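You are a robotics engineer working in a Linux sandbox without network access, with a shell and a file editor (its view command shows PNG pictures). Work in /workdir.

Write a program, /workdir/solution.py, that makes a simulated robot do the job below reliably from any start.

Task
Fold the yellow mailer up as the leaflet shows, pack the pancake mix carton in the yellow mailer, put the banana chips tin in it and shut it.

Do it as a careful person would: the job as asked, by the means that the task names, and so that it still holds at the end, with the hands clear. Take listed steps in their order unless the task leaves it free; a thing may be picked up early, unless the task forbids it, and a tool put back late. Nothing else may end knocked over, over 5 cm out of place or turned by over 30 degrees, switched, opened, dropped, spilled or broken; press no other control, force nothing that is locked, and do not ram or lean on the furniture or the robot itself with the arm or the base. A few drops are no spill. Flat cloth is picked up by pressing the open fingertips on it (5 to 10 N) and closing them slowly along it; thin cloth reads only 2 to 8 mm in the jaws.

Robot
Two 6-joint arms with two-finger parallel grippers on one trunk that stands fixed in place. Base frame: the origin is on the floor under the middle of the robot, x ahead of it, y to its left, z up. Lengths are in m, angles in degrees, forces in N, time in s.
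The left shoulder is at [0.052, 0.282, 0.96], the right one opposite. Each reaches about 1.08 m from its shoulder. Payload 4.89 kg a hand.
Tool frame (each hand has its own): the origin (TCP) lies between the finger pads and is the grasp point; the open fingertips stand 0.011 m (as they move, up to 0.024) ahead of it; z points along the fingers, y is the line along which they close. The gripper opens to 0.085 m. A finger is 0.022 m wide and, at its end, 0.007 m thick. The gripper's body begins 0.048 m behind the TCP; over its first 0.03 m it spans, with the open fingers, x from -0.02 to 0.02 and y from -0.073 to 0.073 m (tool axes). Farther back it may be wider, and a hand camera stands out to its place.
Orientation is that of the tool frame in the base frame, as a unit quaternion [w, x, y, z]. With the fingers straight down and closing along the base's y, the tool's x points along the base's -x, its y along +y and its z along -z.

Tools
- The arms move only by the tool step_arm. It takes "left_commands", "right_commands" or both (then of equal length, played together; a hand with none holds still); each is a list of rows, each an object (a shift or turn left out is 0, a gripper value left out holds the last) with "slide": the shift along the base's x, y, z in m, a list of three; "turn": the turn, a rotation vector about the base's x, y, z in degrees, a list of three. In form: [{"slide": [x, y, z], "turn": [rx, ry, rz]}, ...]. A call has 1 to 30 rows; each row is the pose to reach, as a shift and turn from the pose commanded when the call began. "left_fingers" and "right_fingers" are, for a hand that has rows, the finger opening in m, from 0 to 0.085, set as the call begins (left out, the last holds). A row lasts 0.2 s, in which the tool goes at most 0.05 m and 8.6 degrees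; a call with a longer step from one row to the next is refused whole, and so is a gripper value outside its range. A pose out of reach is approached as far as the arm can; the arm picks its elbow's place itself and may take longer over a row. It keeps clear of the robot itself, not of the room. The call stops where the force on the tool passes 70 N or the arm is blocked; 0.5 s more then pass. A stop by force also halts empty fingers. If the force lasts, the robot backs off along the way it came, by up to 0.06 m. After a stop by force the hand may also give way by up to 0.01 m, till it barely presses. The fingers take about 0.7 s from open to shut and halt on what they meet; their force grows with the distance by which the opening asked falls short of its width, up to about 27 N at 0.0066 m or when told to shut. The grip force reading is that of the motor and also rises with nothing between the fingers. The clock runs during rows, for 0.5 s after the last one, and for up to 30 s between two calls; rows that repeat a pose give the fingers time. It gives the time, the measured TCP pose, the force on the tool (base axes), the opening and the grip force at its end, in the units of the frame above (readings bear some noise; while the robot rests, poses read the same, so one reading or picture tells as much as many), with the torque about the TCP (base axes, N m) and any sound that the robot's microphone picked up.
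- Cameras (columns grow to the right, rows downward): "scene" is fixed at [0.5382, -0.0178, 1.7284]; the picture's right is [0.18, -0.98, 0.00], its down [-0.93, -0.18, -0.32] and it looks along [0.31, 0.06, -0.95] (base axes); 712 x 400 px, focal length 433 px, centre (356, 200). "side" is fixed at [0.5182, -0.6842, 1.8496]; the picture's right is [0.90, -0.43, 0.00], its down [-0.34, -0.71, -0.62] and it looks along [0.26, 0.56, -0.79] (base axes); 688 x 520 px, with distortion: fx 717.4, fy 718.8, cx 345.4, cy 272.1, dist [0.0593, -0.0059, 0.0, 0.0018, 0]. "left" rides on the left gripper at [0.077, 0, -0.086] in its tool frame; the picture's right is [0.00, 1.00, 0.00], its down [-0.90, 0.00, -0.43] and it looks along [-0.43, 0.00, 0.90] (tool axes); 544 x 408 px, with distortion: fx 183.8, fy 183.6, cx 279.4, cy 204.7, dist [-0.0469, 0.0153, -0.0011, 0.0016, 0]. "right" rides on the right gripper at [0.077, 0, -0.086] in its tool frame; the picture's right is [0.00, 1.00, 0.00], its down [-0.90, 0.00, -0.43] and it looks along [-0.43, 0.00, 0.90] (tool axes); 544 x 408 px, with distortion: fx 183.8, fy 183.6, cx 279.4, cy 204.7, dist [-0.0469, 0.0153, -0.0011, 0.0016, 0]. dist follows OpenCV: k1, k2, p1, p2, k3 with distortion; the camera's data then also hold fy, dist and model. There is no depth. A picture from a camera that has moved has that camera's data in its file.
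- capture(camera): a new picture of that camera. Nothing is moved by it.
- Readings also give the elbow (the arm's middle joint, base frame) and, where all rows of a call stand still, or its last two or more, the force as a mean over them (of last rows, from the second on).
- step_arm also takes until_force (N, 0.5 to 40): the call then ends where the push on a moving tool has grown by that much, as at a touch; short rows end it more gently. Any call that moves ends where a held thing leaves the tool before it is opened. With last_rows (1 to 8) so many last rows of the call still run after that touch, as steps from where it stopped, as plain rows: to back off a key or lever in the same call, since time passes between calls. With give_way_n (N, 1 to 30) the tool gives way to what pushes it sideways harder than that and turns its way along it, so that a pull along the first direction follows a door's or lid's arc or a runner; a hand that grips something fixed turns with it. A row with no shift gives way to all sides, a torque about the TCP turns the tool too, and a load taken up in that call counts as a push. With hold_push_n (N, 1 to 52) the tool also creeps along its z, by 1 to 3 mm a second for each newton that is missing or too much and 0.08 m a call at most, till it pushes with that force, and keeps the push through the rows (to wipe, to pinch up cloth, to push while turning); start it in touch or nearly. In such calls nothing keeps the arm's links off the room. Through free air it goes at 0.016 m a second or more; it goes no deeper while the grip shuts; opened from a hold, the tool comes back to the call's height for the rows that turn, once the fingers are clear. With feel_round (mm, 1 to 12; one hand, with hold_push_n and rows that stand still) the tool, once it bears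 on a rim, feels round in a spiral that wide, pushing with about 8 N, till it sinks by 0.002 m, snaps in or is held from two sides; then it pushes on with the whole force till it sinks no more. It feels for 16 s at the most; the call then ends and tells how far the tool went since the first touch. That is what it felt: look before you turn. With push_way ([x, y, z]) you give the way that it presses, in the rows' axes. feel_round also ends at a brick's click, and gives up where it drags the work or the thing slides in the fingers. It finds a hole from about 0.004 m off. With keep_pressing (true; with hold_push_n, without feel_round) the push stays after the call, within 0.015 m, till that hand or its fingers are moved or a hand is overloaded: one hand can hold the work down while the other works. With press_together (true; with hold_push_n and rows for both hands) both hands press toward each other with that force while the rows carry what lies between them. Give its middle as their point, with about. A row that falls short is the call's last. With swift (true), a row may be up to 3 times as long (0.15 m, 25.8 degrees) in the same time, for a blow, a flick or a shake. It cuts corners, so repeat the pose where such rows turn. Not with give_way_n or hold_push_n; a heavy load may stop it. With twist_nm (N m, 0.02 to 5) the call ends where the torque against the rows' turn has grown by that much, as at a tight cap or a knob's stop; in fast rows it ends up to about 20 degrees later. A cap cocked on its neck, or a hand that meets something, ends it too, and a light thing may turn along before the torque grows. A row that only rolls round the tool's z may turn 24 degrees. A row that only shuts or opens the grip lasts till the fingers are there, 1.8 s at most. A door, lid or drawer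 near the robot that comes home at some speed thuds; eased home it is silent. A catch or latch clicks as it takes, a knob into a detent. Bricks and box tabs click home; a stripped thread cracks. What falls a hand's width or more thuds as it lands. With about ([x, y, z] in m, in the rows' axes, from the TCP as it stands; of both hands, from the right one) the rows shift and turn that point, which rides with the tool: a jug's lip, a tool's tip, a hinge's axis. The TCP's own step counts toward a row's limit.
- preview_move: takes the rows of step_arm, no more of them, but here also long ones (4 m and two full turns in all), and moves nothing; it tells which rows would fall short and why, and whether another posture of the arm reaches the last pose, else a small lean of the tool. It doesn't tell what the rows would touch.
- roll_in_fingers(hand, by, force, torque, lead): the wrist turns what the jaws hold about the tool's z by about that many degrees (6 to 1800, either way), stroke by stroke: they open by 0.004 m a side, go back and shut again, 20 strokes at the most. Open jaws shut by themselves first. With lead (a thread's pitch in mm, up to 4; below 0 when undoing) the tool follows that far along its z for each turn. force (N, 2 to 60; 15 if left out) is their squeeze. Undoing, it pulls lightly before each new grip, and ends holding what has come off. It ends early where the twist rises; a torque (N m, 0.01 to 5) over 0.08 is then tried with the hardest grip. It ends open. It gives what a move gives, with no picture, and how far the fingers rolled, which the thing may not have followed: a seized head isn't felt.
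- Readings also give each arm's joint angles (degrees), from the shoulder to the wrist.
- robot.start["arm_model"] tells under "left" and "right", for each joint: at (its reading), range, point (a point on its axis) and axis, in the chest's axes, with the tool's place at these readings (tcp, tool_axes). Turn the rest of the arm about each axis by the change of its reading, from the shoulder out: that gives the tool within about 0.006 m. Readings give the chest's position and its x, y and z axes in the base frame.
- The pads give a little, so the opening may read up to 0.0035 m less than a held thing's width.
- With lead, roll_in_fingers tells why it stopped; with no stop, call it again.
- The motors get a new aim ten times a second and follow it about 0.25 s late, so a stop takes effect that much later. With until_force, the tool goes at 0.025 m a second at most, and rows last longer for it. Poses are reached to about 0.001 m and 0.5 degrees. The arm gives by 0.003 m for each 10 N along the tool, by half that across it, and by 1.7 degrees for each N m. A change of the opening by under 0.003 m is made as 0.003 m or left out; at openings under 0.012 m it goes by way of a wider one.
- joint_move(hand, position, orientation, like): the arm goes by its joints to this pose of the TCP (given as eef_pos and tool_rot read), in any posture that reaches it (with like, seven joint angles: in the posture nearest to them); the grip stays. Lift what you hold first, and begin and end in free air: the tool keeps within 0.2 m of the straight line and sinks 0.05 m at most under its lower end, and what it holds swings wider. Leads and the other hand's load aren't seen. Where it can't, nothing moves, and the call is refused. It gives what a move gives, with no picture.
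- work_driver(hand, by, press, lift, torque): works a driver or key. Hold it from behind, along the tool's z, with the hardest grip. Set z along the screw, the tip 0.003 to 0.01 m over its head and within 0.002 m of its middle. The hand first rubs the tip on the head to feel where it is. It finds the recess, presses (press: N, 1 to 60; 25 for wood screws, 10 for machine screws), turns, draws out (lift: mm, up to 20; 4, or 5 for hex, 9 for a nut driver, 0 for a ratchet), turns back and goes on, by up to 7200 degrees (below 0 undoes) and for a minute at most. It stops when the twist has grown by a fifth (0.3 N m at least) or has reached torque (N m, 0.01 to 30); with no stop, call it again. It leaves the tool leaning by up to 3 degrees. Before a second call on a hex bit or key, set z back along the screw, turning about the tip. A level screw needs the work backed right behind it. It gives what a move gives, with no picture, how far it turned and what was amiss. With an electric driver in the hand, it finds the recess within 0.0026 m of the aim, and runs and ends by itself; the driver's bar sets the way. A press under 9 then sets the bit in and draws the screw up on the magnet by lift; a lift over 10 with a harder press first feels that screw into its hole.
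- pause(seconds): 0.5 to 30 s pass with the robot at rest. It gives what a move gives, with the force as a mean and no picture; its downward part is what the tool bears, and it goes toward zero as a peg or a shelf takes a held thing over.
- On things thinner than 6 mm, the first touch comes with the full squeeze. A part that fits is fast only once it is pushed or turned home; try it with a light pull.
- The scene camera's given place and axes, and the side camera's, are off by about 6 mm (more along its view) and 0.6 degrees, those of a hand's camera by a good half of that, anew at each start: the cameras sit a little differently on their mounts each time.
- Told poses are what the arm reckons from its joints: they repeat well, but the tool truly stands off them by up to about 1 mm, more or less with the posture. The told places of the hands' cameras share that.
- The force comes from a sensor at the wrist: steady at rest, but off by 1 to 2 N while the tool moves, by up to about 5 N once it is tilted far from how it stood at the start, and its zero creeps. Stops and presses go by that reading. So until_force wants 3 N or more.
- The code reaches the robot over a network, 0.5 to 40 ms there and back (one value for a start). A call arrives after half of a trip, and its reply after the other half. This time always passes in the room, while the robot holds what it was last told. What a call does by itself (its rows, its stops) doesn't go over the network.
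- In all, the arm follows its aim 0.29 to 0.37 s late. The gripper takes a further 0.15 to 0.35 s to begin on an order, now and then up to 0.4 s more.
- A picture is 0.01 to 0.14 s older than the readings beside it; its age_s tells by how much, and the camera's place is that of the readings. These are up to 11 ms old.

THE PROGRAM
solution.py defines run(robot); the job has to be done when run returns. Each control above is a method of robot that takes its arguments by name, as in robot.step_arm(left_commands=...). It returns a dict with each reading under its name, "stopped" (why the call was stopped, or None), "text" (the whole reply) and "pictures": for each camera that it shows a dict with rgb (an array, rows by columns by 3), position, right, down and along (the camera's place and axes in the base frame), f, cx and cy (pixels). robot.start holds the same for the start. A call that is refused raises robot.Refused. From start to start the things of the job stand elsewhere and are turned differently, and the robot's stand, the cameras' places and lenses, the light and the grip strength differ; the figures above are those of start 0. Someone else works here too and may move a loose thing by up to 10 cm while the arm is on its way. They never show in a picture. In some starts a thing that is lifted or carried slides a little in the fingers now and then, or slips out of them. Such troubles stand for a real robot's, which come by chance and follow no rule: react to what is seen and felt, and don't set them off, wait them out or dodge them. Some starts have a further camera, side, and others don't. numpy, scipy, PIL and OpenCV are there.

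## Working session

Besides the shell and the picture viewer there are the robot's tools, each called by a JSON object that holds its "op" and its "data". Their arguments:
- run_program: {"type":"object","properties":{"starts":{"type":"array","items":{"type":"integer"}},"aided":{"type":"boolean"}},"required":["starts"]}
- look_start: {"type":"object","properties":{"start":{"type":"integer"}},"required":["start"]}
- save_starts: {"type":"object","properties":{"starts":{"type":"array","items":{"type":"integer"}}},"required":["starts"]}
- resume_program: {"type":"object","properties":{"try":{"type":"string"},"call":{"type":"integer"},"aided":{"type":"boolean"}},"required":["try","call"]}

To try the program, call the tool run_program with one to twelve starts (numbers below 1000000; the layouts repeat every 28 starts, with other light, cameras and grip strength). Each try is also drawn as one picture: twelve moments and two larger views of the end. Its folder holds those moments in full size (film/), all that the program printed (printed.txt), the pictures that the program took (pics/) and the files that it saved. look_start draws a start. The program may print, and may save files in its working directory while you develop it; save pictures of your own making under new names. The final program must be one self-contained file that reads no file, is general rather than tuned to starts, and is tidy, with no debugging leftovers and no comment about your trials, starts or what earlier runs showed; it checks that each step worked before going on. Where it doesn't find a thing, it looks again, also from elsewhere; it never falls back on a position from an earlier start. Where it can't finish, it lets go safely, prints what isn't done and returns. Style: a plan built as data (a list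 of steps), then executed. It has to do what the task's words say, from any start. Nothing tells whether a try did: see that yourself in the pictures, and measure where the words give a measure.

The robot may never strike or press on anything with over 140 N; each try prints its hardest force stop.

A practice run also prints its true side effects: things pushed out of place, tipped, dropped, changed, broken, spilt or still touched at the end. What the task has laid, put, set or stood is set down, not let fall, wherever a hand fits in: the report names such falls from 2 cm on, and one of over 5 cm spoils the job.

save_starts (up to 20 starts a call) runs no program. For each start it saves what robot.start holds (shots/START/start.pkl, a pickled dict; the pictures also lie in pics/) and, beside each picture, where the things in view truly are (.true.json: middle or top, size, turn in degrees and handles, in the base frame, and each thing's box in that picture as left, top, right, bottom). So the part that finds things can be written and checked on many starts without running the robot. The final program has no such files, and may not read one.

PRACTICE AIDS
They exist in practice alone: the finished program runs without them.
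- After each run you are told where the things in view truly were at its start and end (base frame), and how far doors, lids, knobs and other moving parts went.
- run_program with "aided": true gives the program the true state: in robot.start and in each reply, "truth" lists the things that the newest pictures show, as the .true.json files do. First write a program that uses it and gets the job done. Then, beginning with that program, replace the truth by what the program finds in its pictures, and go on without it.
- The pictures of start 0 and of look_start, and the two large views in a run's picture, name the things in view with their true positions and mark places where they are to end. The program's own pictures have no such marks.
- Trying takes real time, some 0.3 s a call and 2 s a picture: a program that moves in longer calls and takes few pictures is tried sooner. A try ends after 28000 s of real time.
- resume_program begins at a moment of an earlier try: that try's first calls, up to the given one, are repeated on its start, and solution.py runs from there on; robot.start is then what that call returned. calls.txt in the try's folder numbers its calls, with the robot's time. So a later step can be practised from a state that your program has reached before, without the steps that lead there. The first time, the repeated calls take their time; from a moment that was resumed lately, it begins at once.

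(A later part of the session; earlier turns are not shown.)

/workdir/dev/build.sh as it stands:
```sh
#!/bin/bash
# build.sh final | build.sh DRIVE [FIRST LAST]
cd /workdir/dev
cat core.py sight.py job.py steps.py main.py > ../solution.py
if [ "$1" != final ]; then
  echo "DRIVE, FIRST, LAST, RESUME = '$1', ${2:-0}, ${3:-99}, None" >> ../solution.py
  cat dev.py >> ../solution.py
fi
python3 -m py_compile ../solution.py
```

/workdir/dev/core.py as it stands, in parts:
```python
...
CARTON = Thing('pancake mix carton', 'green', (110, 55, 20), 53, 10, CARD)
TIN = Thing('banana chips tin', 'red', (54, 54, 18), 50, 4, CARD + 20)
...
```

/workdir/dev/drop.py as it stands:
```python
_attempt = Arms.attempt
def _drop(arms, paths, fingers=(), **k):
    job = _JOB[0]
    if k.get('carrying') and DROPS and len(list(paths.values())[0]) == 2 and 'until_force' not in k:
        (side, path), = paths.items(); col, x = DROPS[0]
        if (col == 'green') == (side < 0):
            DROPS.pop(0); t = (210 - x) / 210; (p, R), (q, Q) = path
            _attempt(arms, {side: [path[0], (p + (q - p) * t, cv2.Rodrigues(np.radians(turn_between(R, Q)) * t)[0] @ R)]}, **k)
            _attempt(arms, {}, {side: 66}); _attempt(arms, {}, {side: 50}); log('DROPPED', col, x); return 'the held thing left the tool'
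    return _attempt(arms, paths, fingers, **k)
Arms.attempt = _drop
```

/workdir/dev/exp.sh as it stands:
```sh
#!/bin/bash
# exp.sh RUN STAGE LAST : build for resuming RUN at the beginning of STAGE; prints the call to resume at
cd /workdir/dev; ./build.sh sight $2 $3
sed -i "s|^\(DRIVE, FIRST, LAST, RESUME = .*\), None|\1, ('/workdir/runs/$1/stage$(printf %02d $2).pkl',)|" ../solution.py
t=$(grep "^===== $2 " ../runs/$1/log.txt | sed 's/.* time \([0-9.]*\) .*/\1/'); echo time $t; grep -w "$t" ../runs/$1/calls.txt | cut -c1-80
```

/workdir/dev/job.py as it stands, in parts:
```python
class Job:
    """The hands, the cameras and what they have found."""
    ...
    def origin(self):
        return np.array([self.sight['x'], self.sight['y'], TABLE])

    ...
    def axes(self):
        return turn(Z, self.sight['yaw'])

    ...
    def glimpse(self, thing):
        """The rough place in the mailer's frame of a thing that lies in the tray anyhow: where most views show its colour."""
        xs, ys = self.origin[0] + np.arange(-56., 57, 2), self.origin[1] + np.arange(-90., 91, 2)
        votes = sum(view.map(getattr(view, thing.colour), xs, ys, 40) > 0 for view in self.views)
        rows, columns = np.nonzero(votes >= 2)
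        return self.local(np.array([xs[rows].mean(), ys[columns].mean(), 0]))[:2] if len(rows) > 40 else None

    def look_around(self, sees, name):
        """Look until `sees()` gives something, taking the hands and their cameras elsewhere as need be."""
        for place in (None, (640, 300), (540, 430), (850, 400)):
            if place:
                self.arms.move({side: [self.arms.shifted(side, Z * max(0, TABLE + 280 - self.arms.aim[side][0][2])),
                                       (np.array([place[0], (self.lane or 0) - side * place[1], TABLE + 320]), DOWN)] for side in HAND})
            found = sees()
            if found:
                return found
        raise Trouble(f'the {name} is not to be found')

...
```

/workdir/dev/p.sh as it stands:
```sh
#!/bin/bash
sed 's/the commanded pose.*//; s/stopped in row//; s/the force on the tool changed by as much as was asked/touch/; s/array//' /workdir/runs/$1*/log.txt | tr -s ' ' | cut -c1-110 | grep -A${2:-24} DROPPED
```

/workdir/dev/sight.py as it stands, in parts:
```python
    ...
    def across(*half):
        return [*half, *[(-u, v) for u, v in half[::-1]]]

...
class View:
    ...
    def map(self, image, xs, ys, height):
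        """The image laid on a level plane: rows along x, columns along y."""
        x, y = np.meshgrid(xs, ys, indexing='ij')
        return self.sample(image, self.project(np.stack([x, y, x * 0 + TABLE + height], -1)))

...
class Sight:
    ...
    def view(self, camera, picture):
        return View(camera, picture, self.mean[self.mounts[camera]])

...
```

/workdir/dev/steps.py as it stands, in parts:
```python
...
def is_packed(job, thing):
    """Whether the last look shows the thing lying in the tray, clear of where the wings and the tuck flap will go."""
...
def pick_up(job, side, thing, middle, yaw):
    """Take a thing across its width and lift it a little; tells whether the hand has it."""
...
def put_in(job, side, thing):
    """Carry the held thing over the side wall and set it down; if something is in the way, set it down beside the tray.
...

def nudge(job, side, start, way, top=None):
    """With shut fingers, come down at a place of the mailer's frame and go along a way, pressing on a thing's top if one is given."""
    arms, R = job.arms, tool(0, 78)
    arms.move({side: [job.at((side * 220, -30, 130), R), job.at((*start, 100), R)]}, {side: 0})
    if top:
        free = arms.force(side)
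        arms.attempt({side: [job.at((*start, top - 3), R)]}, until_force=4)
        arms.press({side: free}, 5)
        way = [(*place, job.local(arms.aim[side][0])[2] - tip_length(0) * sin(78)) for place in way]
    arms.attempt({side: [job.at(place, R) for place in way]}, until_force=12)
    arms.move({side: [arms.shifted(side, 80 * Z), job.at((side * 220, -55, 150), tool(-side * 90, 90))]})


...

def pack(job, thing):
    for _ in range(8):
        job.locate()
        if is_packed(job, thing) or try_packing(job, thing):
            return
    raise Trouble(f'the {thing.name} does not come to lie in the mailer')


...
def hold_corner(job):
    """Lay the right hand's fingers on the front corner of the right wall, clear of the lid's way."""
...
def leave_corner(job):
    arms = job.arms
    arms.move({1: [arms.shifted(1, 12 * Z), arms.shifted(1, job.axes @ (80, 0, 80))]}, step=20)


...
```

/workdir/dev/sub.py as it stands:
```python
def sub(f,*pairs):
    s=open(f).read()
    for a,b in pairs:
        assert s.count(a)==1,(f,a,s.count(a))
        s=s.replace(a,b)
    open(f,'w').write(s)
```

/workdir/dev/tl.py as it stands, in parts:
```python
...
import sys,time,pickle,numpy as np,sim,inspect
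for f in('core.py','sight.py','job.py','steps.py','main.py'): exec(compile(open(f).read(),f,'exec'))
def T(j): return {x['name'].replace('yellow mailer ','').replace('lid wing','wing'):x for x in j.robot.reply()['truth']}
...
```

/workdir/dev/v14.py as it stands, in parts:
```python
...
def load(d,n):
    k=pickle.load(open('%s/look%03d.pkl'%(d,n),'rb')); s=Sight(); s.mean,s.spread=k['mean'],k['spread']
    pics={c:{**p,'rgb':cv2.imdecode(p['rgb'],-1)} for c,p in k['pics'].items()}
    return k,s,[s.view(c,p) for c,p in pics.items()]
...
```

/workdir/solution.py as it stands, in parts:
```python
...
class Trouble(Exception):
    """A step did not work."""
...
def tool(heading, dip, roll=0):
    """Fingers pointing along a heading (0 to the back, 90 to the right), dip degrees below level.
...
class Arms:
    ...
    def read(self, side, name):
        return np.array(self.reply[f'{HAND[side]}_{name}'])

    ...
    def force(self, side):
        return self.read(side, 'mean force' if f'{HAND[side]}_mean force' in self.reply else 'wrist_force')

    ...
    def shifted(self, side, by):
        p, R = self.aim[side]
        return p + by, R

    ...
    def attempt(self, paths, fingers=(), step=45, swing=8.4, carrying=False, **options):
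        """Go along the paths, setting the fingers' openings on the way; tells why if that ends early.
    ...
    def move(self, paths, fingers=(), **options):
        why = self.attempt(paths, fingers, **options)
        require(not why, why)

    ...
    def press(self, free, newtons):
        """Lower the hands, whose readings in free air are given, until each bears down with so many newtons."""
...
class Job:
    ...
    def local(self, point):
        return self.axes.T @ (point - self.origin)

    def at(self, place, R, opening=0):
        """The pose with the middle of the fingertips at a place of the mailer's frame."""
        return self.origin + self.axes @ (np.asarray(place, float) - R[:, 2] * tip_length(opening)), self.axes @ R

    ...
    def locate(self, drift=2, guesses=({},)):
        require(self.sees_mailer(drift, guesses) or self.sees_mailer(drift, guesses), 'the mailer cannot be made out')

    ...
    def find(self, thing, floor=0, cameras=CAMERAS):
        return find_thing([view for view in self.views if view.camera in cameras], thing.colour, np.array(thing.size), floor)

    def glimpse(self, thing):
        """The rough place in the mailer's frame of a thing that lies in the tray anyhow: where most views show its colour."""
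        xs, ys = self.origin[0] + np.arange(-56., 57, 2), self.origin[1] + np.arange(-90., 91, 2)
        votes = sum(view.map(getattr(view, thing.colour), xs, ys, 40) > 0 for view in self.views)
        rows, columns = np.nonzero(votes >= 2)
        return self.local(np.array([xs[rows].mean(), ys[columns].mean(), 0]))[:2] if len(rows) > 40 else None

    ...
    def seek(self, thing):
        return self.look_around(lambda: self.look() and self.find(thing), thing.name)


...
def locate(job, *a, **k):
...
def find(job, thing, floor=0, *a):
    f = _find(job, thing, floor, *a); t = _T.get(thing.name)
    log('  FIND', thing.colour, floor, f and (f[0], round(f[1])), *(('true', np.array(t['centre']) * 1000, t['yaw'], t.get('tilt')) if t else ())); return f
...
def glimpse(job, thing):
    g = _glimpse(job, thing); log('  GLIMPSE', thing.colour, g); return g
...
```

{"op": "resume_program", "data": {"try": "025_start48", "call": 239, "aided": true}}

```text
start 48: the program ran to its end; ended at 442 s after 168 calls; force stops 0; side effects: pancake mix carton was let fall 5 cm into its place; picture: runs/032_start48/film.png
truly, at the start (base frame, m): yellow mailer middle [0.753, -0.071, 0.741], turned -88.0 degrees; pancake mix carton middle [0.81, 0.355, 0.75], turned 113.0 degrees; yellow mailer inside top [0.757, -0.071, 0.743], turned -88.0 degrees; banana chips tin middle [0.873, -0.283, 0.749], turned -109.0 degrees; yellow mailer left inner wall middle [0.747, 0.118, 0.741], turned to 0.0 degrees (shut 90.0, open 0.0); yellow mailer left wall top middle [0.748, 0.084, 0.741], turned to 0.0 degrees (shut 90.0, open 0.0); yellow mailer left outer wall middle [0.749, 0.049, 0.741], turned to -0.0 degrees (shut 90.0, open 0.0); yellow mailer left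 front ear middle [0.666, 0.035, 0.741], turned to -0.0 degrees (shut 90.0, open 0.0); yellow mailer right inner wall middle [0.759, -0.26, 0.741], turned to 0.0 degrees (shut 90.0, open 0.0); yellow mailer right wall top middle [0.758, -0.226, 0.741], turned to 0.0 degrees (shut 90.0, open 0.0); yellow mailer right front ear middle [0.672, -0.182, 0.741], turned to -0.0 degrees (shut 90.0, open 0.0); yellow mailer right outer wall middle [0.757, -0.191, 0.741], turned to -0.0 degrees (shut 90.0, open 0.0); yellow mailer left back ear middle [0.834, 0.041, 0.741], turned to 0.0 degrees (shut 90.0, open 0.0); yellow mailer right back ear middle [0.841, -0.177, 0.741], turned to 0.0 degrees (shut 90.0, open 0.0); yellow mailer front wall middle [0.668, -0.074, 0.741], turned to -0.0 degrees (shut 90.0, open 0.0); yellow mailer left lid wing middle [0.919, 0.035, 0.741], turned to 0.0 degrees (shut 90.0, open 0.0)
truly, at the end (base frame, m): yellow mailer middle [0.718, 0.037, 0.741], turned -90.0 degrees; pancake mix carton middle [0.717, 0.047, 0.753], turned 97.0 degrees; yellow mailer inside top [0.722, 0.037, 0.743], turned -90.0 degrees; banana chips tin middle [0.712, 0.038, 0.772], turned 71.0 degrees; yellow mailer right lid wing middle [0.772, -0.063, 0.857], turned to 0.0 degrees (shut 90.0, open 0.0); yellow mailer left lid wing middle [0.773, 0.137, 0.857], turned to 0.0 degrees (shut 90.0, open 0.0); yellow mailer right wall top middle [0.718, -0.048, 0.804], turned to 93.7 degrees (shut 90.0, open 0.0); yellow mailer left wall top middle [0.718, 0.123, 0.805], turned to 89.4 degrees (shut 90.0, open 0.0); yellow mailer right front ear middle [0.687, -0.048, 0.772], turned to 89.5 degrees (shut 90.0, open 0.0); yellow mailer right outer wall middle [0.718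, -0.051, 0.773], turned to 89.6 degrees (shut 90.0, open 0.0); yellow mailer left outer wall middle [0.718, 0.126, 0.773], turned to 89.6 degrees (shut 90.0, open 0.0); yellow mailer right inner wall middle [0.718, -0.044, 0.773], turned to 85.6 degrees (shut 90.0, open 0.0); yellow mailer left inner wall middle [0.718, 0.119, 0.774], turned to 89.9 degrees (shut 90.0, open 0.0); yellow mailer right back ear middle [0.748, -0.048, 0.772], turned to 89.5 degrees (shut 90.0, open 0.0); yellow mailer left back ear middle [0.749, 0.122, 0.772], turned to 89.5 degrees (shut 90.0, open 0.0); yellow mailer tuck flap middle [0.773, 0.037, 0.937], turned to 0.6 degrees (shut 90.0, open 0.0)
truly, parts that move: yellow mailer left inner wall turns from 90 (shut) to 0 (open) degrees: 0 at the start, 0 to 89.9 on the way, 89.9 at the end; yellow mailer left wall top turns from 90 (shut) to 0 (open) degrees: 0 at the start, 0 to 89.4 on the way, 89.4 at the end; yellow mailer left outer wall turns from 90 (shut) to 0 (open) degrees: -0 at the start, -0 to 89.6 on the way, 89.6 at the end; yellow mailer left front ear turns from 90 (shut) to 0 (open) degrees: -0 at the start, -0 to 89.5 on the way, 89.5 at the end; yellow mailer right inner wall turns from 90 (shut) to 0 (open) degrees: 0 at the start, 0 to 91.8 on the way, 85.6 at the end; yellow mailer right wall top turns from 90 (shut) to 0 (open) degrees: 0 at the start, 0 to 94.8 on the way, 93.7 at the end; yellow mailer right front ear turns from 90 (shut) to 0 (open) degrees: -0 at the start, -0 to 89.6 on the way, 89.5 at the end; yellow mailer right outer wall turns from 90 (shut) to 0 (open) degrees: -0 at the start, -0 to 90.1 on the way, 89.6 at the end
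The mailer is folded, packed and shut.
```

```bash
/workdir/dev/p.sh 032 44 | grep -v 'L-\?[01],-\?[01],-\?[01] R-\?[01],-\?[01],-\?[01] w[0-9.,]* $' | grep -v LOOK | uniq
```

```text
DROPPED green 45
 FIND green 2.9 None true [701. 78. 785.] 90.0 38
 GLIMPSE green [-41.8 -12.5]
 FIND green 2.9 None true [701. 78. 785.] 90.0 38
 FIND green 2.9 (([699.5, 60.1, 742.9]), 90) true [701. 60. 753.] 90.0 0
 GLIMPSE green [-11.5 -11.7]
 FIND green 2.9 (([699.5, 60.1, 742.9]), 90) true [701. 60. 753.] 90.0 0
 pack:3 | | 1,2 -0 L0,0,-1 R-2,1,-6 w0.0,0.0 
 pack:3 | lfe=90 | 1,0 0 L0,0,-1 R-2,0,-6 w0.0,0.0 
 pack:3 | | 1,0 0 L0,0,-1 R-3,-1,9 w0.0,0.0 
 pack:3 | rwt=94 riw=87 | 1,0 0 L0,0,-1 R-3,-1,16 w0.0,0.0 
 pack:3 | | 1,0 0 L0,1,0 R-3,-1,18 w0.0,0.0 
 pack:3 | lbe=90 | 1,0 0 L-1,0,3 R-2,1,-4 w0.0,0.0 STOPPED 2 (left hand): touch; 
 pack:3 | | 1,0 0 L-1,1,3 R-2,1,-4 w0.0,0.0 
 pack:3 | | 1,0 0 L-1,0,4 R-2,1,-4 w0.0,0.0 
 pack:3 | | 2,2 0 L-1,0,4 R-2,0,-4 w0.0,0.0 STOPPED 1 (left hand): touch; 
 pack:3 | | 2,2 0 L1,1,-1 R-2,0,-4 w0.0,0.0 
 pack:3 | | 2,2 0 L1,1,0 R-2,0,-6 w0.0,0.0 
 FIND green 2.9 (([714.6, 47.9, 742.9]), 96) true [717. 47. 753.] 97.0 0
===== 17 pack (Thing(name='banana time 369.5 edge 650.0 lane 20.0
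 FIND red 22.9 (([ 865.2, -270.2, 762.9]), 90) true [ 873. -283. 749.] -109.0 0
 GLIMPSE red None
 FIND red 0 (([ 873.3, -283. , 740. ]), 0) true [ 873. -283. 749.] -109.0 0
 FIND red 0 (([ 871.9, -282.2, 740. ]), 45) true [ 873. -283. 749.] -109.0 0
 FIND red 0 (([ 872.9, -281.6, 740. ]), 90) true [ 873. -283. 749.] -109.0 0
 FIND red 0 (([ 872.6, -281.6, 740. ]), 135) true [ 873. -283. 749.] -109.0 0
 pack:3 | | 1,1 0 L0,0,0 R0,0,4 w0.0,53.5 
--
DROPPED red 125
 FIND red 22.9 (([700.9, -86.7, 762.9]), 0) true [708. -87. 749.] 160.0 0
 FIND red 22.9 (([696.2, -93.2, 762.9]), 58) true [708. -87. 749.] 160.0 0
 GLIMPSE red None
 FIND red 0 (([707.6, -84.1, 740. ]), 0) true [708. -87. 749.] 160.0 0
 pack:3 | | 1,2 0 L0,1,0 R0,0,2 w0.0,0.0 STOPPED 2 (right hand): touch; 
 pack:3 | | 1,2 0 L0,1,0 R0,0,4 w0.0,0.0 
 pack:3 | | 1,2 0 L0,1,0 R1,0,6 w0.0,0.0 
 pack:3 | | 1,2 0 L0,0,0 R-2,0,5 w0.0,0.0 
 FIND red 22.9 (([ 703.5, -165.9, 762.9]), 135) true [ 707. -174. 749.] 161.0 0
 GLIMPSE red None
 FIND red 0 (([ 707. , -173.3, 740. ]), 0) true [ 707. -174. 749.] 161.0 0
 FIND red 0 (([ 706.5, -172.4, 740. ]), 90) true [ 707. -174. 749.] 161.0 0
 FIND red 0 (([ 706.4, -172.1, 740. ]), 90) true [ 707. -174. 749.] 161.0 0
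 FIND red 0 (([ 706.4, -173.1, 740. ]), 90) true [ 707. -174. 749.] 161.0 0
 FIND red 30 (([ 713.7, -172.2, 770. ]), 135) true [ 715. -172. 779.] 71.0 0
 FIND red 22.9 (([712.8, 35.7, 762.9]), 167) true [712. 38. 772.] 71.0 0
```

```bash
cd /workdir/dev; python3 - <<'P'
from sub import sub
s=open('steps.py').read(); a=s.index('def nudge('); b=s.index('def pack(')
s=s[:a]+'''def park(job, side):
    job.arms.move({side: [job.arms.shifted(side, 70 * Z), job.at((side * 220, -55, 150), tool(-side * 90, 90))]})


def drag(job, side, start, goal, top):
    """Slide a thing that lies flat from one place of the mailer's frame to another, with the fingertips on its top."""
    arms, R, other_hand = job.arms, tool(0, 78), job.arms.aim[-side]
    arms.move({side: [job.at((side * 220, -30, 130), R), job.at((*start, 100), R)]}, {side: 0})
    free = arms.force(side)
    if arms.attempt({side: [job.at((*start, top - 6), R)]}, until_force=4):
        arms.move({-side: [other_hand]})
        arms.press({side: free}, 5)
        arms.attempt({side: [arms.shifted(side, job.axes @ (*np.subtract(goal, start), 0))]}, until_force=15)
    park(job, side)


def push_off_wall(job, side, y, top):
    """Sweep the fingertips in over the side wall that a thing leans on, and press the thing's raised end down."""
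    arms, R = job.arms, tool(0, 78)
    arms.move({side: [job.at((side * 220, -30, 130), R), job.at((side * 140, y, 70), R)]}, {side: 0})
    arms.attempt({side: [job.at((side * 58, y, z), R) for z in (70, top + 4)]}, until_force=12)
    park(job, side)


def settle(job, thing, rough_place):
    """Bring a thing that has slipped into the tray to lie flat in its middle."""
    flat, top = job.find(thing, thing.floor), thing.floor + thing.size[2]
    if flat:
        place = job.local(flat[0])[:2]
        hold_corner(job)
        drag(job, -1, place, (0, 3), top)
        leave_corner(job)
        park(job, 1)
    else:
        push_off_wall(job, 1 if rough_place[0] > 0 else -1, rough_place[1], top)


def pack(job, thing):
    """Put a thing in the tray; after a slip, begin again from where it has come to lie."""
    for _ in range(8):
        job.locate()
        if is_packed(job, thing):
            return
        rough_place = job.glimpse(thing)
        if rough_place is not None:
            settle(job, thing, rough_place)
            continue
        middle, yaw = job.seek(thing)
        x, y, _ = job.local(middle)
        side = 1 if x > 0 else -1
        if abs(x) < 155 and abs(y) < 54:
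            drag(job, side, (x, y), (side * 210, y), thing.size[2])
        elif pick_up(job, side, thing, middle, yaw) and put_in(job, side, thing):
            return
'''+s[s.index("    raise Trouble(f'the {thing.name} does not come to lie"):]
open('steps.py','w').write(s)
P
./exp.sh 025_start48 16 18; echo "DROPS=[('green',105),('red',66)]" >> ../solution.py; cat drop.py >> ../solution.py
```

```text
time 294.6
239 294.6 s step_arm
```

{"op": "resume_program", "data": {"try": "025_start48", "call": 239, "aided": true}}

```text
start 48: the program ran to its end; ended at 516 s after 169 calls; force stops 0; side effects: none; picture: runs/033_start48/film.png
truly, at the start (base frame, m): yellow mailer middle [0.753, -0.071, 0.741], turned -88.0 degrees; pancake mix carton middle [0.81, 0.355, 0.75], turned 113.0 degrees; yellow mailer inside top [0.757, -0.071, 0.743], turned -88.0 degrees; banana chips tin middle [0.873, -0.283, 0.749], turned -109.0 degrees; yellow mailer left inner wall middle [0.747, 0.118, 0.741], turned to 0.0 degrees (shut 90.0, open 0.0); yellow mailer left wall top middle [0.748, 0.084, 0.741], turned to 0.0 degrees (shut 90.0, open 0.0); yellow mailer left outer wall middle [0.749, 0.049, 0.741], turned to -0.0 degrees (shut 90.0, open 0.0); yellow mailer left front ear middle [0.666, 0.035, 0.741], turned to -0.0 degrees (shut 90.0, open 0.0); yellow mailer right inner wall middle [0.759, -0.26, 0.741], turned to 0.0 degrees (shut 90.0, open 0.0); yellow mailer right wall top middle [0.758, -0.226, 0.741], turned to 0.0 degrees (shut 90.0, open 0.0); yellow mailer right front ear middle [0.672, -0.182, 0.741], turned to -0.0 degrees (shut 90.0, open 0.0); yellow mailer right outer wall middle [0.757, -0.191, 0.741], turned to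 -0.0 degrees (shut 90.0, open 0.0); yellow mailer left back ear middle [0.834, 0.041, 0.741], turned to 0.0 degrees (shut 90.0, open 0.0); yellow mailer right back ear middle [0.841, -0.177, 0.741], turned to 0.0 degrees (shut 90.0, open 0.0); yellow mailer front wall middle [0.668, -0.074, 0.741], turned to -0.0 degrees (shut 90.0, open 0.0); yellow mailer left lid wing middle [0.919, 0.035, 0.741], turned to 0.0 degrees (shut 90.0, open 0.0)
truly, at the end (base frame, m): yellow mailer middle [0.733, -0.106, 0.741], turned -88.0 degrees; pancake mix carton middle [0.726, 0.01, 0.789], turned 92.0 degrees; yellow mailer inside top [0.737, -0.106, 0.743], turned -88.0 degrees; banana chips tin middle [0.873, -0.283, 0.749], turned -109.0 degrees; yellow mailer right lid wing middle [0.792, -0.204, 0.857], turned to 0.0 degrees (shut 90.0, open 0.0); yellow mailer left lid wing middle [0.784, -0.004, 0.857], turned to 0.0 degrees (shut 90.0, open 0.0); yellow mailer right wall top middle [0.736, -0.191, 0.804], turned to 94.1 degrees (shut 90.0, open 0.0); yellow mailer tuck flap middle [0.788, -0.104, 0.937], turned to 0.6 degrees (shut 90.0, open 0.0); yellow mailer left wall top middle [0.73, -0.021, 0.805], turned to 89.2 degrees (shut 90.0, open 0.0); yellow mailer right front ear middle [0.706, -0.192, 0.772], turned to 89.5 degrees (shut 90.0, open 0.0); yellow mailer right outer wall middle [0.737, -0.195, 0.773], turned to 89.6 degrees (shut 90.0, open 0.0); yellow mailer right inner wall middle [0.736, -0.187, 0.773], turned to 85.3 degrees (shut 90.0, open 0.0); yellow mailer left front ear middle [0.7, -0.022, 0.772], turned to 89.5 degrees (shut 90.0, open 0.0); yellow mailer left outer wall middle [0.73, -0.018, 0.773], turned to 89.6 degrees (shut 90.0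, open 0.0); yellow mailer left inner wall middle [0.73, -0.025, 0.774], turned to 90.2 degrees (shut 90.0, open 0.0); yellow mailer lid middle [0.788, -0.104, 0.857], turned to 0.3 degrees (shut 90.0, open 0.0)
truly, parts that move: yellow mailer left inner wall turns from 90 (shut) to 0 (open) degrees: 0 at the start, 0 to 90.2 on the way, 90.2 at the end; yellow mailer left wall top turns from 90 (shut) to 0 (open) degrees: 0 at the start, 0 to 89.4 on the way, 89.2 at the end; yellow mailer left outer wall turns from 90 (shut) to 0 (open) degrees: -0 at the start, -0 to 90.4 on the way, 89.6 at the end; yellow mailer left front ear turns from 90 (shut) to 0 (open) degrees: -0 at the start, -0 to 90 on the way, 89.5 at the end; yellow mailer right inner wall turns from 90 (shut) to 0 (open) degrees: 0 at the start, 0 to 91.8 on the way, 85.3 at the end; yellow mailer right wall top turns from 90 (shut) to 0 (open) degrees: 0 at the start, 0 to 94.8 on the way, 94.1 at the end; yellow mailer right front ear turns from 90 (shut) to 0 (open) degrees: -0 at the start, -0 to 90 on the way, 89.5 at the end; yellow mailer right outer wall turns from 90 (shut) to 0 (open) degrees: -0 at the start, -0 to 90.4 on the way, 89.6 at the end
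Stopped, as the pancake mix carton does not come to lie in the mailer. Not done: pack the pancake mix carton; pack the banana chips tin.
```

```bash
/workdir/dev/p.sh 033 40 | grep -v 'L-\?[01],-\?[01],-\?[01] R-\?[01],-\?[01],-\?[01] w[0-9.,]* $' | grep -v LOOK | uniq | head -50
```

```text
DROPPED green 105
 FIND green 2.9 (([748.1, 235.3, 742.9]), 4) true [714. 160. 786.] 90.0 46
 FIND green 2.9 (([746.6, 234.2, 742.9]), 5) true [714. 160. 786.] 90.0 46
 GLIMPSE green [-59.4 -0.2]
 FIND green 2.9 (([746.6, 234.2, 742.9]), 5) true [714. 160. 786.] 90.0 46
 pack:8 | | 1,2 0 L0,0,0 R-2,1,-6 w60.5,0.0 
 pack:8 | lfe=90 | 1,1 0 L0,0,0 R-2,1,-6 w60.5,0.0 
 pack:8 | | 1,1 0 L0,0,0 R-2,0,10 w60.5,0.0 
 pack:8 | rwt=92 riw=88 | 1,1 0 L0,0,0 R-2,-3,15 w60.5,0.0 
 pack:8 | lbe=90 | 1,1 0 L-1,0,0 R-4,-4,16 w0.0,0.0 
 pack:8 | | 1,1 0 L0,1,0 R-3,-2,15 w0.0,0.0 
 pack:8 | | 1,1 0 L-1,0,-1 R-2,-1,14 w0.0,0.0 
 pack:8 | | 1,2 0 L0,0,0 R-3,0,-6 w0.0,0.0 
 FIND green 2.9 None true [714. 160. 786.] 90.0 46
 GLIMPSE green [-80.4 3.7]
 FIND green 2.9 None true [714. 160. 786.] 90.0 46
 pack:8 | | 62,6 2 L-1,1,1 R-1,0,0 w0.0,0.0 STOPPED 3 (left hand): touch; 
 FIND green 2.9 None true [714. 105. 783.] 92.0 41
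 GLIMPSE green [-86.2 -1.4]
 FIND green 2.9 None true [714. 105. 783.] 92.0 41
 pack:8 | | 64,8 3 L-1,0,2 R-1,0,0 w0.0,0.0 STOPPED 3 (left hand): touch; 
 FIND green 2.9 (([716.8, 46.5, 742.9]), 96) true [716. 48. 781.] 95.0 37
 GLIMPSE green None
 FIND green 0 (([717.7, 45.9, 740. ]), 95) true [716. 48. 781.] 95.0 37
 pack:14 | | 0,2 0 L0,0,0 R-1,0,0 w0.0,0.0 STOPPED 2 (left hand): touch; 
```

```bash
cd /workdir/dev; python3 - <<'P'
from sub import sub
s=open('steps.py').read(); a=s.index('def push_off_wall('); b=s.index("    raise Trouble(f'the {thing.name} does not come to lie")
s=s[:a]+'''def push_off_wall(job, thing, x, y):
    """Sweep the fingertips over the side wall that a thing may lean on, towards its low end, so that it comes to lie flat."""
    arms, R, side = job.arms, tool(0, 78), 1 if x > 0 else -1
    start, *way = [(140, 70), (58, 70), (58, thing.floor + thing.size[2] + 4)] if abs(x) < 88 else [(40, 100), (40, 70), (190, 70)]
    arms.move({side: [job.at((side * 220, -30, 130), R), job.at((side * start[0], y, start[1]), R)]}, {side: 0})
    arms.attempt({side: [job.at((side * u, y, z), R) for u, z in way]}, until_force=12)
    park(job, side)
    job.locate()


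def drag_to_middle(job, thing, middle):
    place = job.local((job.find(thing, thing.floor) or [middle])[0])[:2]
    hold_corner(job)
    drag(job, -1, place, (0, 3), thing.floor + thing.size[2])
    leave_corner(job)
    park(job, 1)


def pack(job, thing):
    """Put a thing in the tray; after a slip, begin again from where it has come to lie: in the tray, under a wing or further off."""
    for _ in range(8):
        job.locate()
        at_tray = job.glimpse(thing)
        if at_tray is not None and not is_packed(job, thing):
            push_off_wall(job, thing, *at_tray)
        if is_packed(job, thing):
            return
        middle, yaw = job.seek(thing)
        x, y, _ = job.local(middle)
        side = 1 if x > 0 else -1
        if abs(x) < 88 and abs(y) < 54:
            drag_to_middle(job, thing, middle)
        elif abs(x) < 155 and abs(y) < 54:
            drag(job, side, (x, y), (side * 210, y), thing.size[2])
        elif pick_up(job, side, thing, middle, yaw) and put_in(job, side, thing):
            return
'''+s[b:]
open('steps.py','w').write(s)
sub('job.py',("np.arange(-90., 91, 2)","np.arange(-120., 121, 2)"),("a thing that lies in the tray anyhow","a thing that lies anyhow in or against the tray"))
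P
./exp.sh 025_start48 16 18; echo "DROPS=[('green',105),('red',66)]" >> ../solution.py; cat drop.py >> ../solution.py
```

```text
time 294.6
239 294.6 s step_arm
```

{"op": "resume_program", "data": {"try": "025_start48", "call": 239, "aided": true}}

```text
start 48: the program ran to its end; ended at 360 s after 74 calls; force stops 0; side effects: pancake mix carton was let fall 5 cm into its place; picture: runs/034_start48/film.png
truly, at the start (base frame, m): yellow mailer middle [0.753, -0.071, 0.741], turned -88.0 degrees; pancake mix carton middle [0.81, 0.355, 0.75], turned 113.0 degrees; yellow mailer inside top [0.757, -0.071, 0.743], turned -88.0 degrees; banana chips tin middle [0.873, -0.283, 0.749], turned -109.0 degrees; yellow mailer left inner wall middle [0.747, 0.118, 0.741], turned to 0.0 degrees (shut 90.0, open 0.0); yellow mailer left wall top middle [0.748, 0.084, 0.741], turned to 0.0 degrees (shut 90.0, open 0.0); yellow mailer left outer wall middle [0.749, 0.049, 0.741], turned to -0.0 degrees (shut 90.0, open 0.0); yellow mailer left front ear middle [0.666, 0.035, 0.741], turned to -0.0 degrees (shut 90.0, open 0.0); yellow mailer right inner wall middle [0.759, -0.26, 0.741], turned to 0.0 degrees (shut 90.0, open 0.0); yellow mailer right wall top middle [0.758, -0.226, 0.741], turned to 0.0 degrees (shut 90.0, open 0.0); yellow mailer right front ear middle [0.672, -0.182, 0.741], turned to -0.0 degrees (shut 90.0, open 0.0); yellow mailer right outer wall middle [0.757, -0.191, 0.741], turned to -0.0 degrees (shut 90.0, open 0.0); yellow mailer left back ear middle [0.834, 0.041, 0.741], turned to 0.0 degrees (shut 90.0, open 0.0); yellow mailer right back ear middle [0.841, -0.177, 0.741], turned to 0.0 degrees (shut 90.0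, open 0.0); yellow mailer front wall middle [0.668, -0.074, 0.741], turned to -0.0 degrees (shut 90.0, open 0.0); yellow mailer left lid wing middle [0.919, 0.035, 0.741], turned to 0.0 degrees (shut 90.0, open 0.0)
truly, at the end (base frame, m): yellow mailer middle [0.724, -0.022, 0.741], turned -87.0 degrees; pancake mix carton middle [0.71, 0.105, 0.784], turned 93.0 degrees; yellow mailer inside top [0.728, -0.022, 0.743], turned -87.0 degrees; banana chips tin middle [0.873, -0.283, 0.749], turned -109.0 degrees; yellow mailer right lid wing middle [0.784, -0.119, 0.857], turned to 0.0 degrees (shut 90.0, open 0.0); yellow mailer tuck flap middle [0.779, -0.019, 0.937], turned to 0.6 degrees (shut 90.0, open 0.0); yellow mailer left lid wing middle [0.773, 0.081, 0.857], turned to 0.0 degrees (shut 90.0, open 0.0); yellow mailer right wall top middle [0.729, -0.107, 0.805], turned to 87.6 degrees (shut 90.0, open 0.0)
truly, parts that move: yellow mailer left inner wall turns from 90 (shut) to 0 (open) degrees: 0 at the start, 0 to 90 on the way, 90 at the end; yellow mailer left wall top turns from 90 (shut) to 0 (open) degrees: 0 at the start, 0 to 89.4 on the way, 89.3 at the end; yellow mailer left outer wall turns from 90 (shut) to 0 (open) degrees: -0 at the start, -0 to 90.1 on the way, 89.6 at the end; yellow mailer left front ear turns from 90 (shut) to 0 (open) degrees: -0 at the start, -0 to -0 on the way, -0 at the end; yellow mailer right inner wall turns from 90 (shut) to 0 (open) degrees: 0 at the start, 0 to 91.8 on the way, 91.8 at the end; yellow mailer right wall top turns from 90 (shut) to 0 (open) degrees: 0 at the start, 0 to 87.6 on the way, 87.6 at the end; yellow mailer right front ear turns from 90 (shut) to 0 (open) degrees: -0 at the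 start, -0 to 89.5 on the way, 89.5 at the end; yellow mailer right outer wall turns from 90 (shut) to 0 (open) degrees: -0 at the start, -0 to 89.6 on the way, 89.6 at the end
Stopped, as the pancake mix carton is not to be found. Not done: pack the pancake mix carton; pack the banana chips tin.
```

```bash
/workdir/dev/p.sh 034 34 | grep -v 'L-\?[01],-\?[01],-\?[01] R-\?[01],-\?[01],-\?[01] w[0-9.,]* $' | grep -v LOOK | uniq | head -44
```

```text
DROPPED green 105
 FIND green 2.9 (([744.1, 237.8, 742.9]), 6) true [710. 158. 787.] 90.0 47
 GLIMPSE green [-79. -4.]
 FIND green 2.9 (([744.3, 237.4, 742.9]), 5) true [710. 158. 787.] 90.0 47
 pack:6 | | 60,9 3 L-2,0,3 R0,0,0 w0.0,30.5 STOPPED 3 (left hand): touch; 
 FIND green 2.9 None true [710. 105. 784.] 93.0 42
 FIND green 0 None true [710. 105. 784.] 93.0 42
```

```bash
cd /workdir/dev; python3 - <<'P'
from sub import sub
s=open('job.py').read(); a=s.index("        xs, ys = self.origin[0] + np.arange(-56."); b=s.index('    def look_around')
s=s[:a]+'''        along, across = np.arange(-56., 57, 2), np.arange(-200., 201, 2)
        votes = sum(view.map(getattr(view, thing.colour), self.origin[0] + along, self.origin[1] + across, 40) > 0 for view in self.views)
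        rows, columns = np.nonzero(votes >= 2)
        if np.sum(np.abs(across[columns]) < 110) > 40:
            return (self.axes.T @ (along[rows].mean(), across[columns].mean(), 0))[:2]
        return None

'''+s[b:]
open('job.py','w').write(s)
P
cat > v16.py <<'P'
from v14 import *
exec(open('job.py').read())
for d in sorted(glob.glob('../runs/02[78]_start*')+glob.glob('../runs/03[0234]_start*')):
    out=[]
    for f in sorted(glob.glob(d+'/look*.pkl')):
        k,s,views=load(d,int(f[-7:-4])); j=Job.__new__(Job); j.sight,j.views=s,views
        if k['tag']!='pack:3' and k['tag']!='pack:2': continue
        for thing in(CARTON,TIN):
            g=j.glimpse(thing); t=k['truth'].get(thing.name)
            if t:
                l=j.local(np.array(t['centre'])*1000)
                if (abs(l[0])<170 and (t['tilt'] or abs(l[0])>30)): out.append('%s%d/%d:%s'%(thing.colour[0],l[0],t['tilt'],g if g is None else '%d'%g[0]))
    print(d[8:11],*dict.fromkeys(out))
P
OMP_NUM_THREADS=1 python3 v16.py
```

```text
027 g-150/0:None g-149/0:None r125/0:None g1/1:3
028 g-29/34:-33 g-29/34:-34 g-29/34:-24
030 g-36/37:-44 g-35/37:-39 g-35/37:-40 g-36/37:-40 g-36/37:-39
032 g-38/38:-46 g-38/38:-41 r125/0:None
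033 g-121/46:-113 g-121/46:-124 g-66/41:-77 g-72/37:-83 g-136/37:-132 g-117/46:-121 g-111/50:-116
034 g-119/47:-114
```

```bash
cd /workdir/dev; ./exp.sh 025_start48 16 18; echo "DROPS=[('green',105),('red',66)]" >> ../solution.py; cat drop.py >> ../solution.py
```

```text
time 294.6
239 294.6 s step_arm
```

{"op": "resume_program", "data": {"try": "025_start48", "call": 239, "aided": true}}

```text
start 48: the program ran to its end; ended at 391 s after 126 calls; force stops 0; side effects: kit tin was dropped, not set down; banana chips tin was let fall 7 cm into its place; picture: runs/035_start48/film.png
truly, at the start (base frame, m): yellow mailer middle [0.753, -0.071, 0.741], turned -88.0 degrees; pancake mix carton middle [0.81, 0.355, 0.75], turned 113.0 degrees; yellow mailer inside top [0.757, -0.071, 0.743], turned -88.0 degrees; banana chips tin middle [0.873, -0.283, 0.749], turned -109.0 degrees; yellow mailer left inner wall middle [0.747, 0.118, 0.741], turned to 0.0 degrees (shut 90.0, open 0.0); yellow mailer left wall top middle [0.748, 0.084, 0.741], turned to 0.0 degrees (shut 90.0, open 0.0); yellow mailer left outer wall middle [0.749, 0.049, 0.741], turned to -0.0 degrees (shut 90.0, open 0.0); yellow mailer left front ear middle [0.666, 0.035, 0.741], turned to -0.0 degrees (shut 90.0, open 0.0); yellow mailer right inner wall middle [0.759, -0.26, 0.741], turned to 0.0 degrees (shut 90.0, open 0.0); yellow mailer right wall top middle [0.758, -0.226, 0.741], turned to 0.0 degrees (shut 90.0, open 0.0); yellow mailer right front ear middle [0.672, -0.182, 0.741], turned to -0.0 degrees (shut 90.0, open 0.0); yellow mailer right outer wall middle [0.757, -0.191, 0.741], turned to -0.0 degrees (shut 90.0, open 0.0); yellow mailer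 left back ear middle [0.834, 0.041, 0.741], turned to 0.0 degrees (shut 90.0, open 0.0); yellow mailer right back ear middle [0.841, -0.177, 0.741], turned to 0.0 degrees (shut 90.0, open 0.0); yellow mailer front wall middle [0.668, -0.074, 0.741], turned to -0.0 degrees (shut 90.0, open 0.0); yellow mailer left lid wing middle [0.919, 0.035, 0.741], turned to 0.0 degrees (shut 90.0, open 0.0)
truly, at the end (base frame, m): yellow mailer middle [0.719, 0.038, 0.741], turned -91.0 degrees; pancake mix carton middle [0.718, 0.036, 0.753], turned 90.0 degrees; yellow mailer inside top [0.723, 0.038, 0.743], turned -91.0 degrees; banana chips tin middle [0.704, 0.004, 0.772], turned -153.0 degrees; yellow mailer left lid wing middle [0.775, 0.138, 0.857], turned to 0.0 degrees (shut 90.0, open 0.0); yellow mailer right lid wing middle [0.773, -0.062, 0.857], turned to 0.0 degrees (shut 90.0, open 0.0); yellow mailer left wall top middle [0.72, 0.124, 0.805], turned to 89.4 degrees (shut 90.0, open 0.0); yellow mailer right wall top middle [0.717, -0.047, 0.805], turned to 87.6 degrees (shut 90.0, open 0.0); yellow mailer right front ear middle [0.687, -0.046, 0.772], turned to 89.5 degrees (shut 90.0, open 0.0); yellow mailer left outer wall middle [0.72, 0.127, 0.773], turned to 89.6 degrees (shut 90.0, open 0.0); yellow mailer right outer wall middle [0.717, -0.05, 0.773], turned to 89.6 degrees (shut 90.0, open 0.0); yellow mailer left inner wall middle [0.72, 0.12, 0.774], turned to 89.9 degrees (shut 90.0, open 0.0); yellow mailer right inner wall middle [0.717, -0.043, 0.774], turned to 91.8 degrees (shut 90.0, open 0.0); yellow mailer left back ear middle [0.75, 0.123, 0.772], turned to 89.5 degrees (shut 90.0, open 0.0); yellow mailer right back ear middle [0.748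, -0.047, 0.772], turned to 89.5 degrees (shut 90.0, open 0.0); yellow mailer tuck flap middle [0.775, 0.038, 0.937], turned to 0.6 degrees (shut 90.0, open 0.0)
truly, parts that move: yellow mailer left inner wall turns from 90 (shut) to 0 (open) degrees: 0 at the start, 0 to 89.9 on the way, 89.9 at the end; yellow mailer left wall top turns from 90 (shut) to 0 (open) degrees: 0 at the start, 0 to 89.4 on the way, 89.4 at the end; yellow mailer left outer wall turns from 90 (shut) to 0 (open) degrees: -0 at the start, -0 to 89.6 on the way, 89.6 at the end; yellow mailer left front ear turns from 90 (shut) to 0 (open) degrees: -0 at the start, -0 to -0 on the way, -0 at the end; yellow mailer right inner wall turns from 90 (shut) to 0 (open) degrees: 0 at the start, 0 to 91.8 on the way, 91.8 at the end; yellow mailer right wall top turns from 90 (shut) to 0 (open) degrees: 0 at the start, 0 to 87.6 on the way, 87.6 at the end; yellow mailer right front ear turns from 90 (shut) to 0 (open) degrees: -0 at the start, -0 to 89.5 on the way, 89.5 at the end; yellow mailer right outer wall turns from 90 (shut) to 0 (open) degrees: -0 at the start, -0 to 89.6 on the way, 89.6 at the end
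The mailer is folded, packed and shut.
```

```bash
/workdir/dev/p.sh 035 34 | grep -v 'L-\?[01],-\?[01],-\?[01] R-\?[01],-\?[01],-\?[01] w[0-9.,]* $' | grep -v LOOK | uniq | head -44
```

```text
DROPPED green 105
 FIND green 2.9 (([740. , 244.5, 742.9]), 14) true [699. 152. 790.] 90.0 53
 GLIMPSE green [-115.5 -12.5]
 FIND green 2.9 (([738.6, 244.4, 742.9]), 14) true [699. 152. 790.] 90.0 53
 pack:6 | | 1,2 -0 L1,1,2 R-1,0,0 w0.0,30.5 
 FIND green 2.9 (([698.7, 212.8, 742.9]), 90) true [699. 209. 750.] 90.0 0
 FIND green 0 (([698.7, 209.8, 740. ]), 90) true [699. 209. 750.] 90.0 0
 FIND green 0 (([697.6, 210.1, 740. ]), 90) true [699. 209. 750.] 90.0 0
 FIND green 0 (([696.8, 209.5, 740. ]), 90) true [699. 209. 750.] 90.0 0
 FIND green 0 (([697.5, 210.3, 740. ]), 90) true [699. 209. 750.] 90.0 0
 FIND green 30 (([715.5, 250. , 770. ]), 90) true [716. 248. 780.] 90.0 0
 FIND green 2.9 (([717. , 36.4, 742.9]), 90) true [718. 36. 753.] 90.0 0
===== 17 pack (Thing(name='banana time 363.3 edge 650.0 lane 20.0
--
DROPPED red 66
 FIND red 22.9 (([704.6, 4.5, 762.9]), 90) true [704. 4. 772.] -153.0 180
```

```bash
cd /workdir/dev; ./build.sh sight; tail -3 ../solution.py | cut -c1-100; grep -n "^DRIVE" ../solution.py
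```

```text
def glimpse(job, thing):
    g = _glimpse(job, thing); log('  GLIMPSE', thing.colour, g); return g
Job.glimpse = glimpse
1215:DRIVE, FIRST, LAST, RESUME = 'sight', 0, 99, None
```

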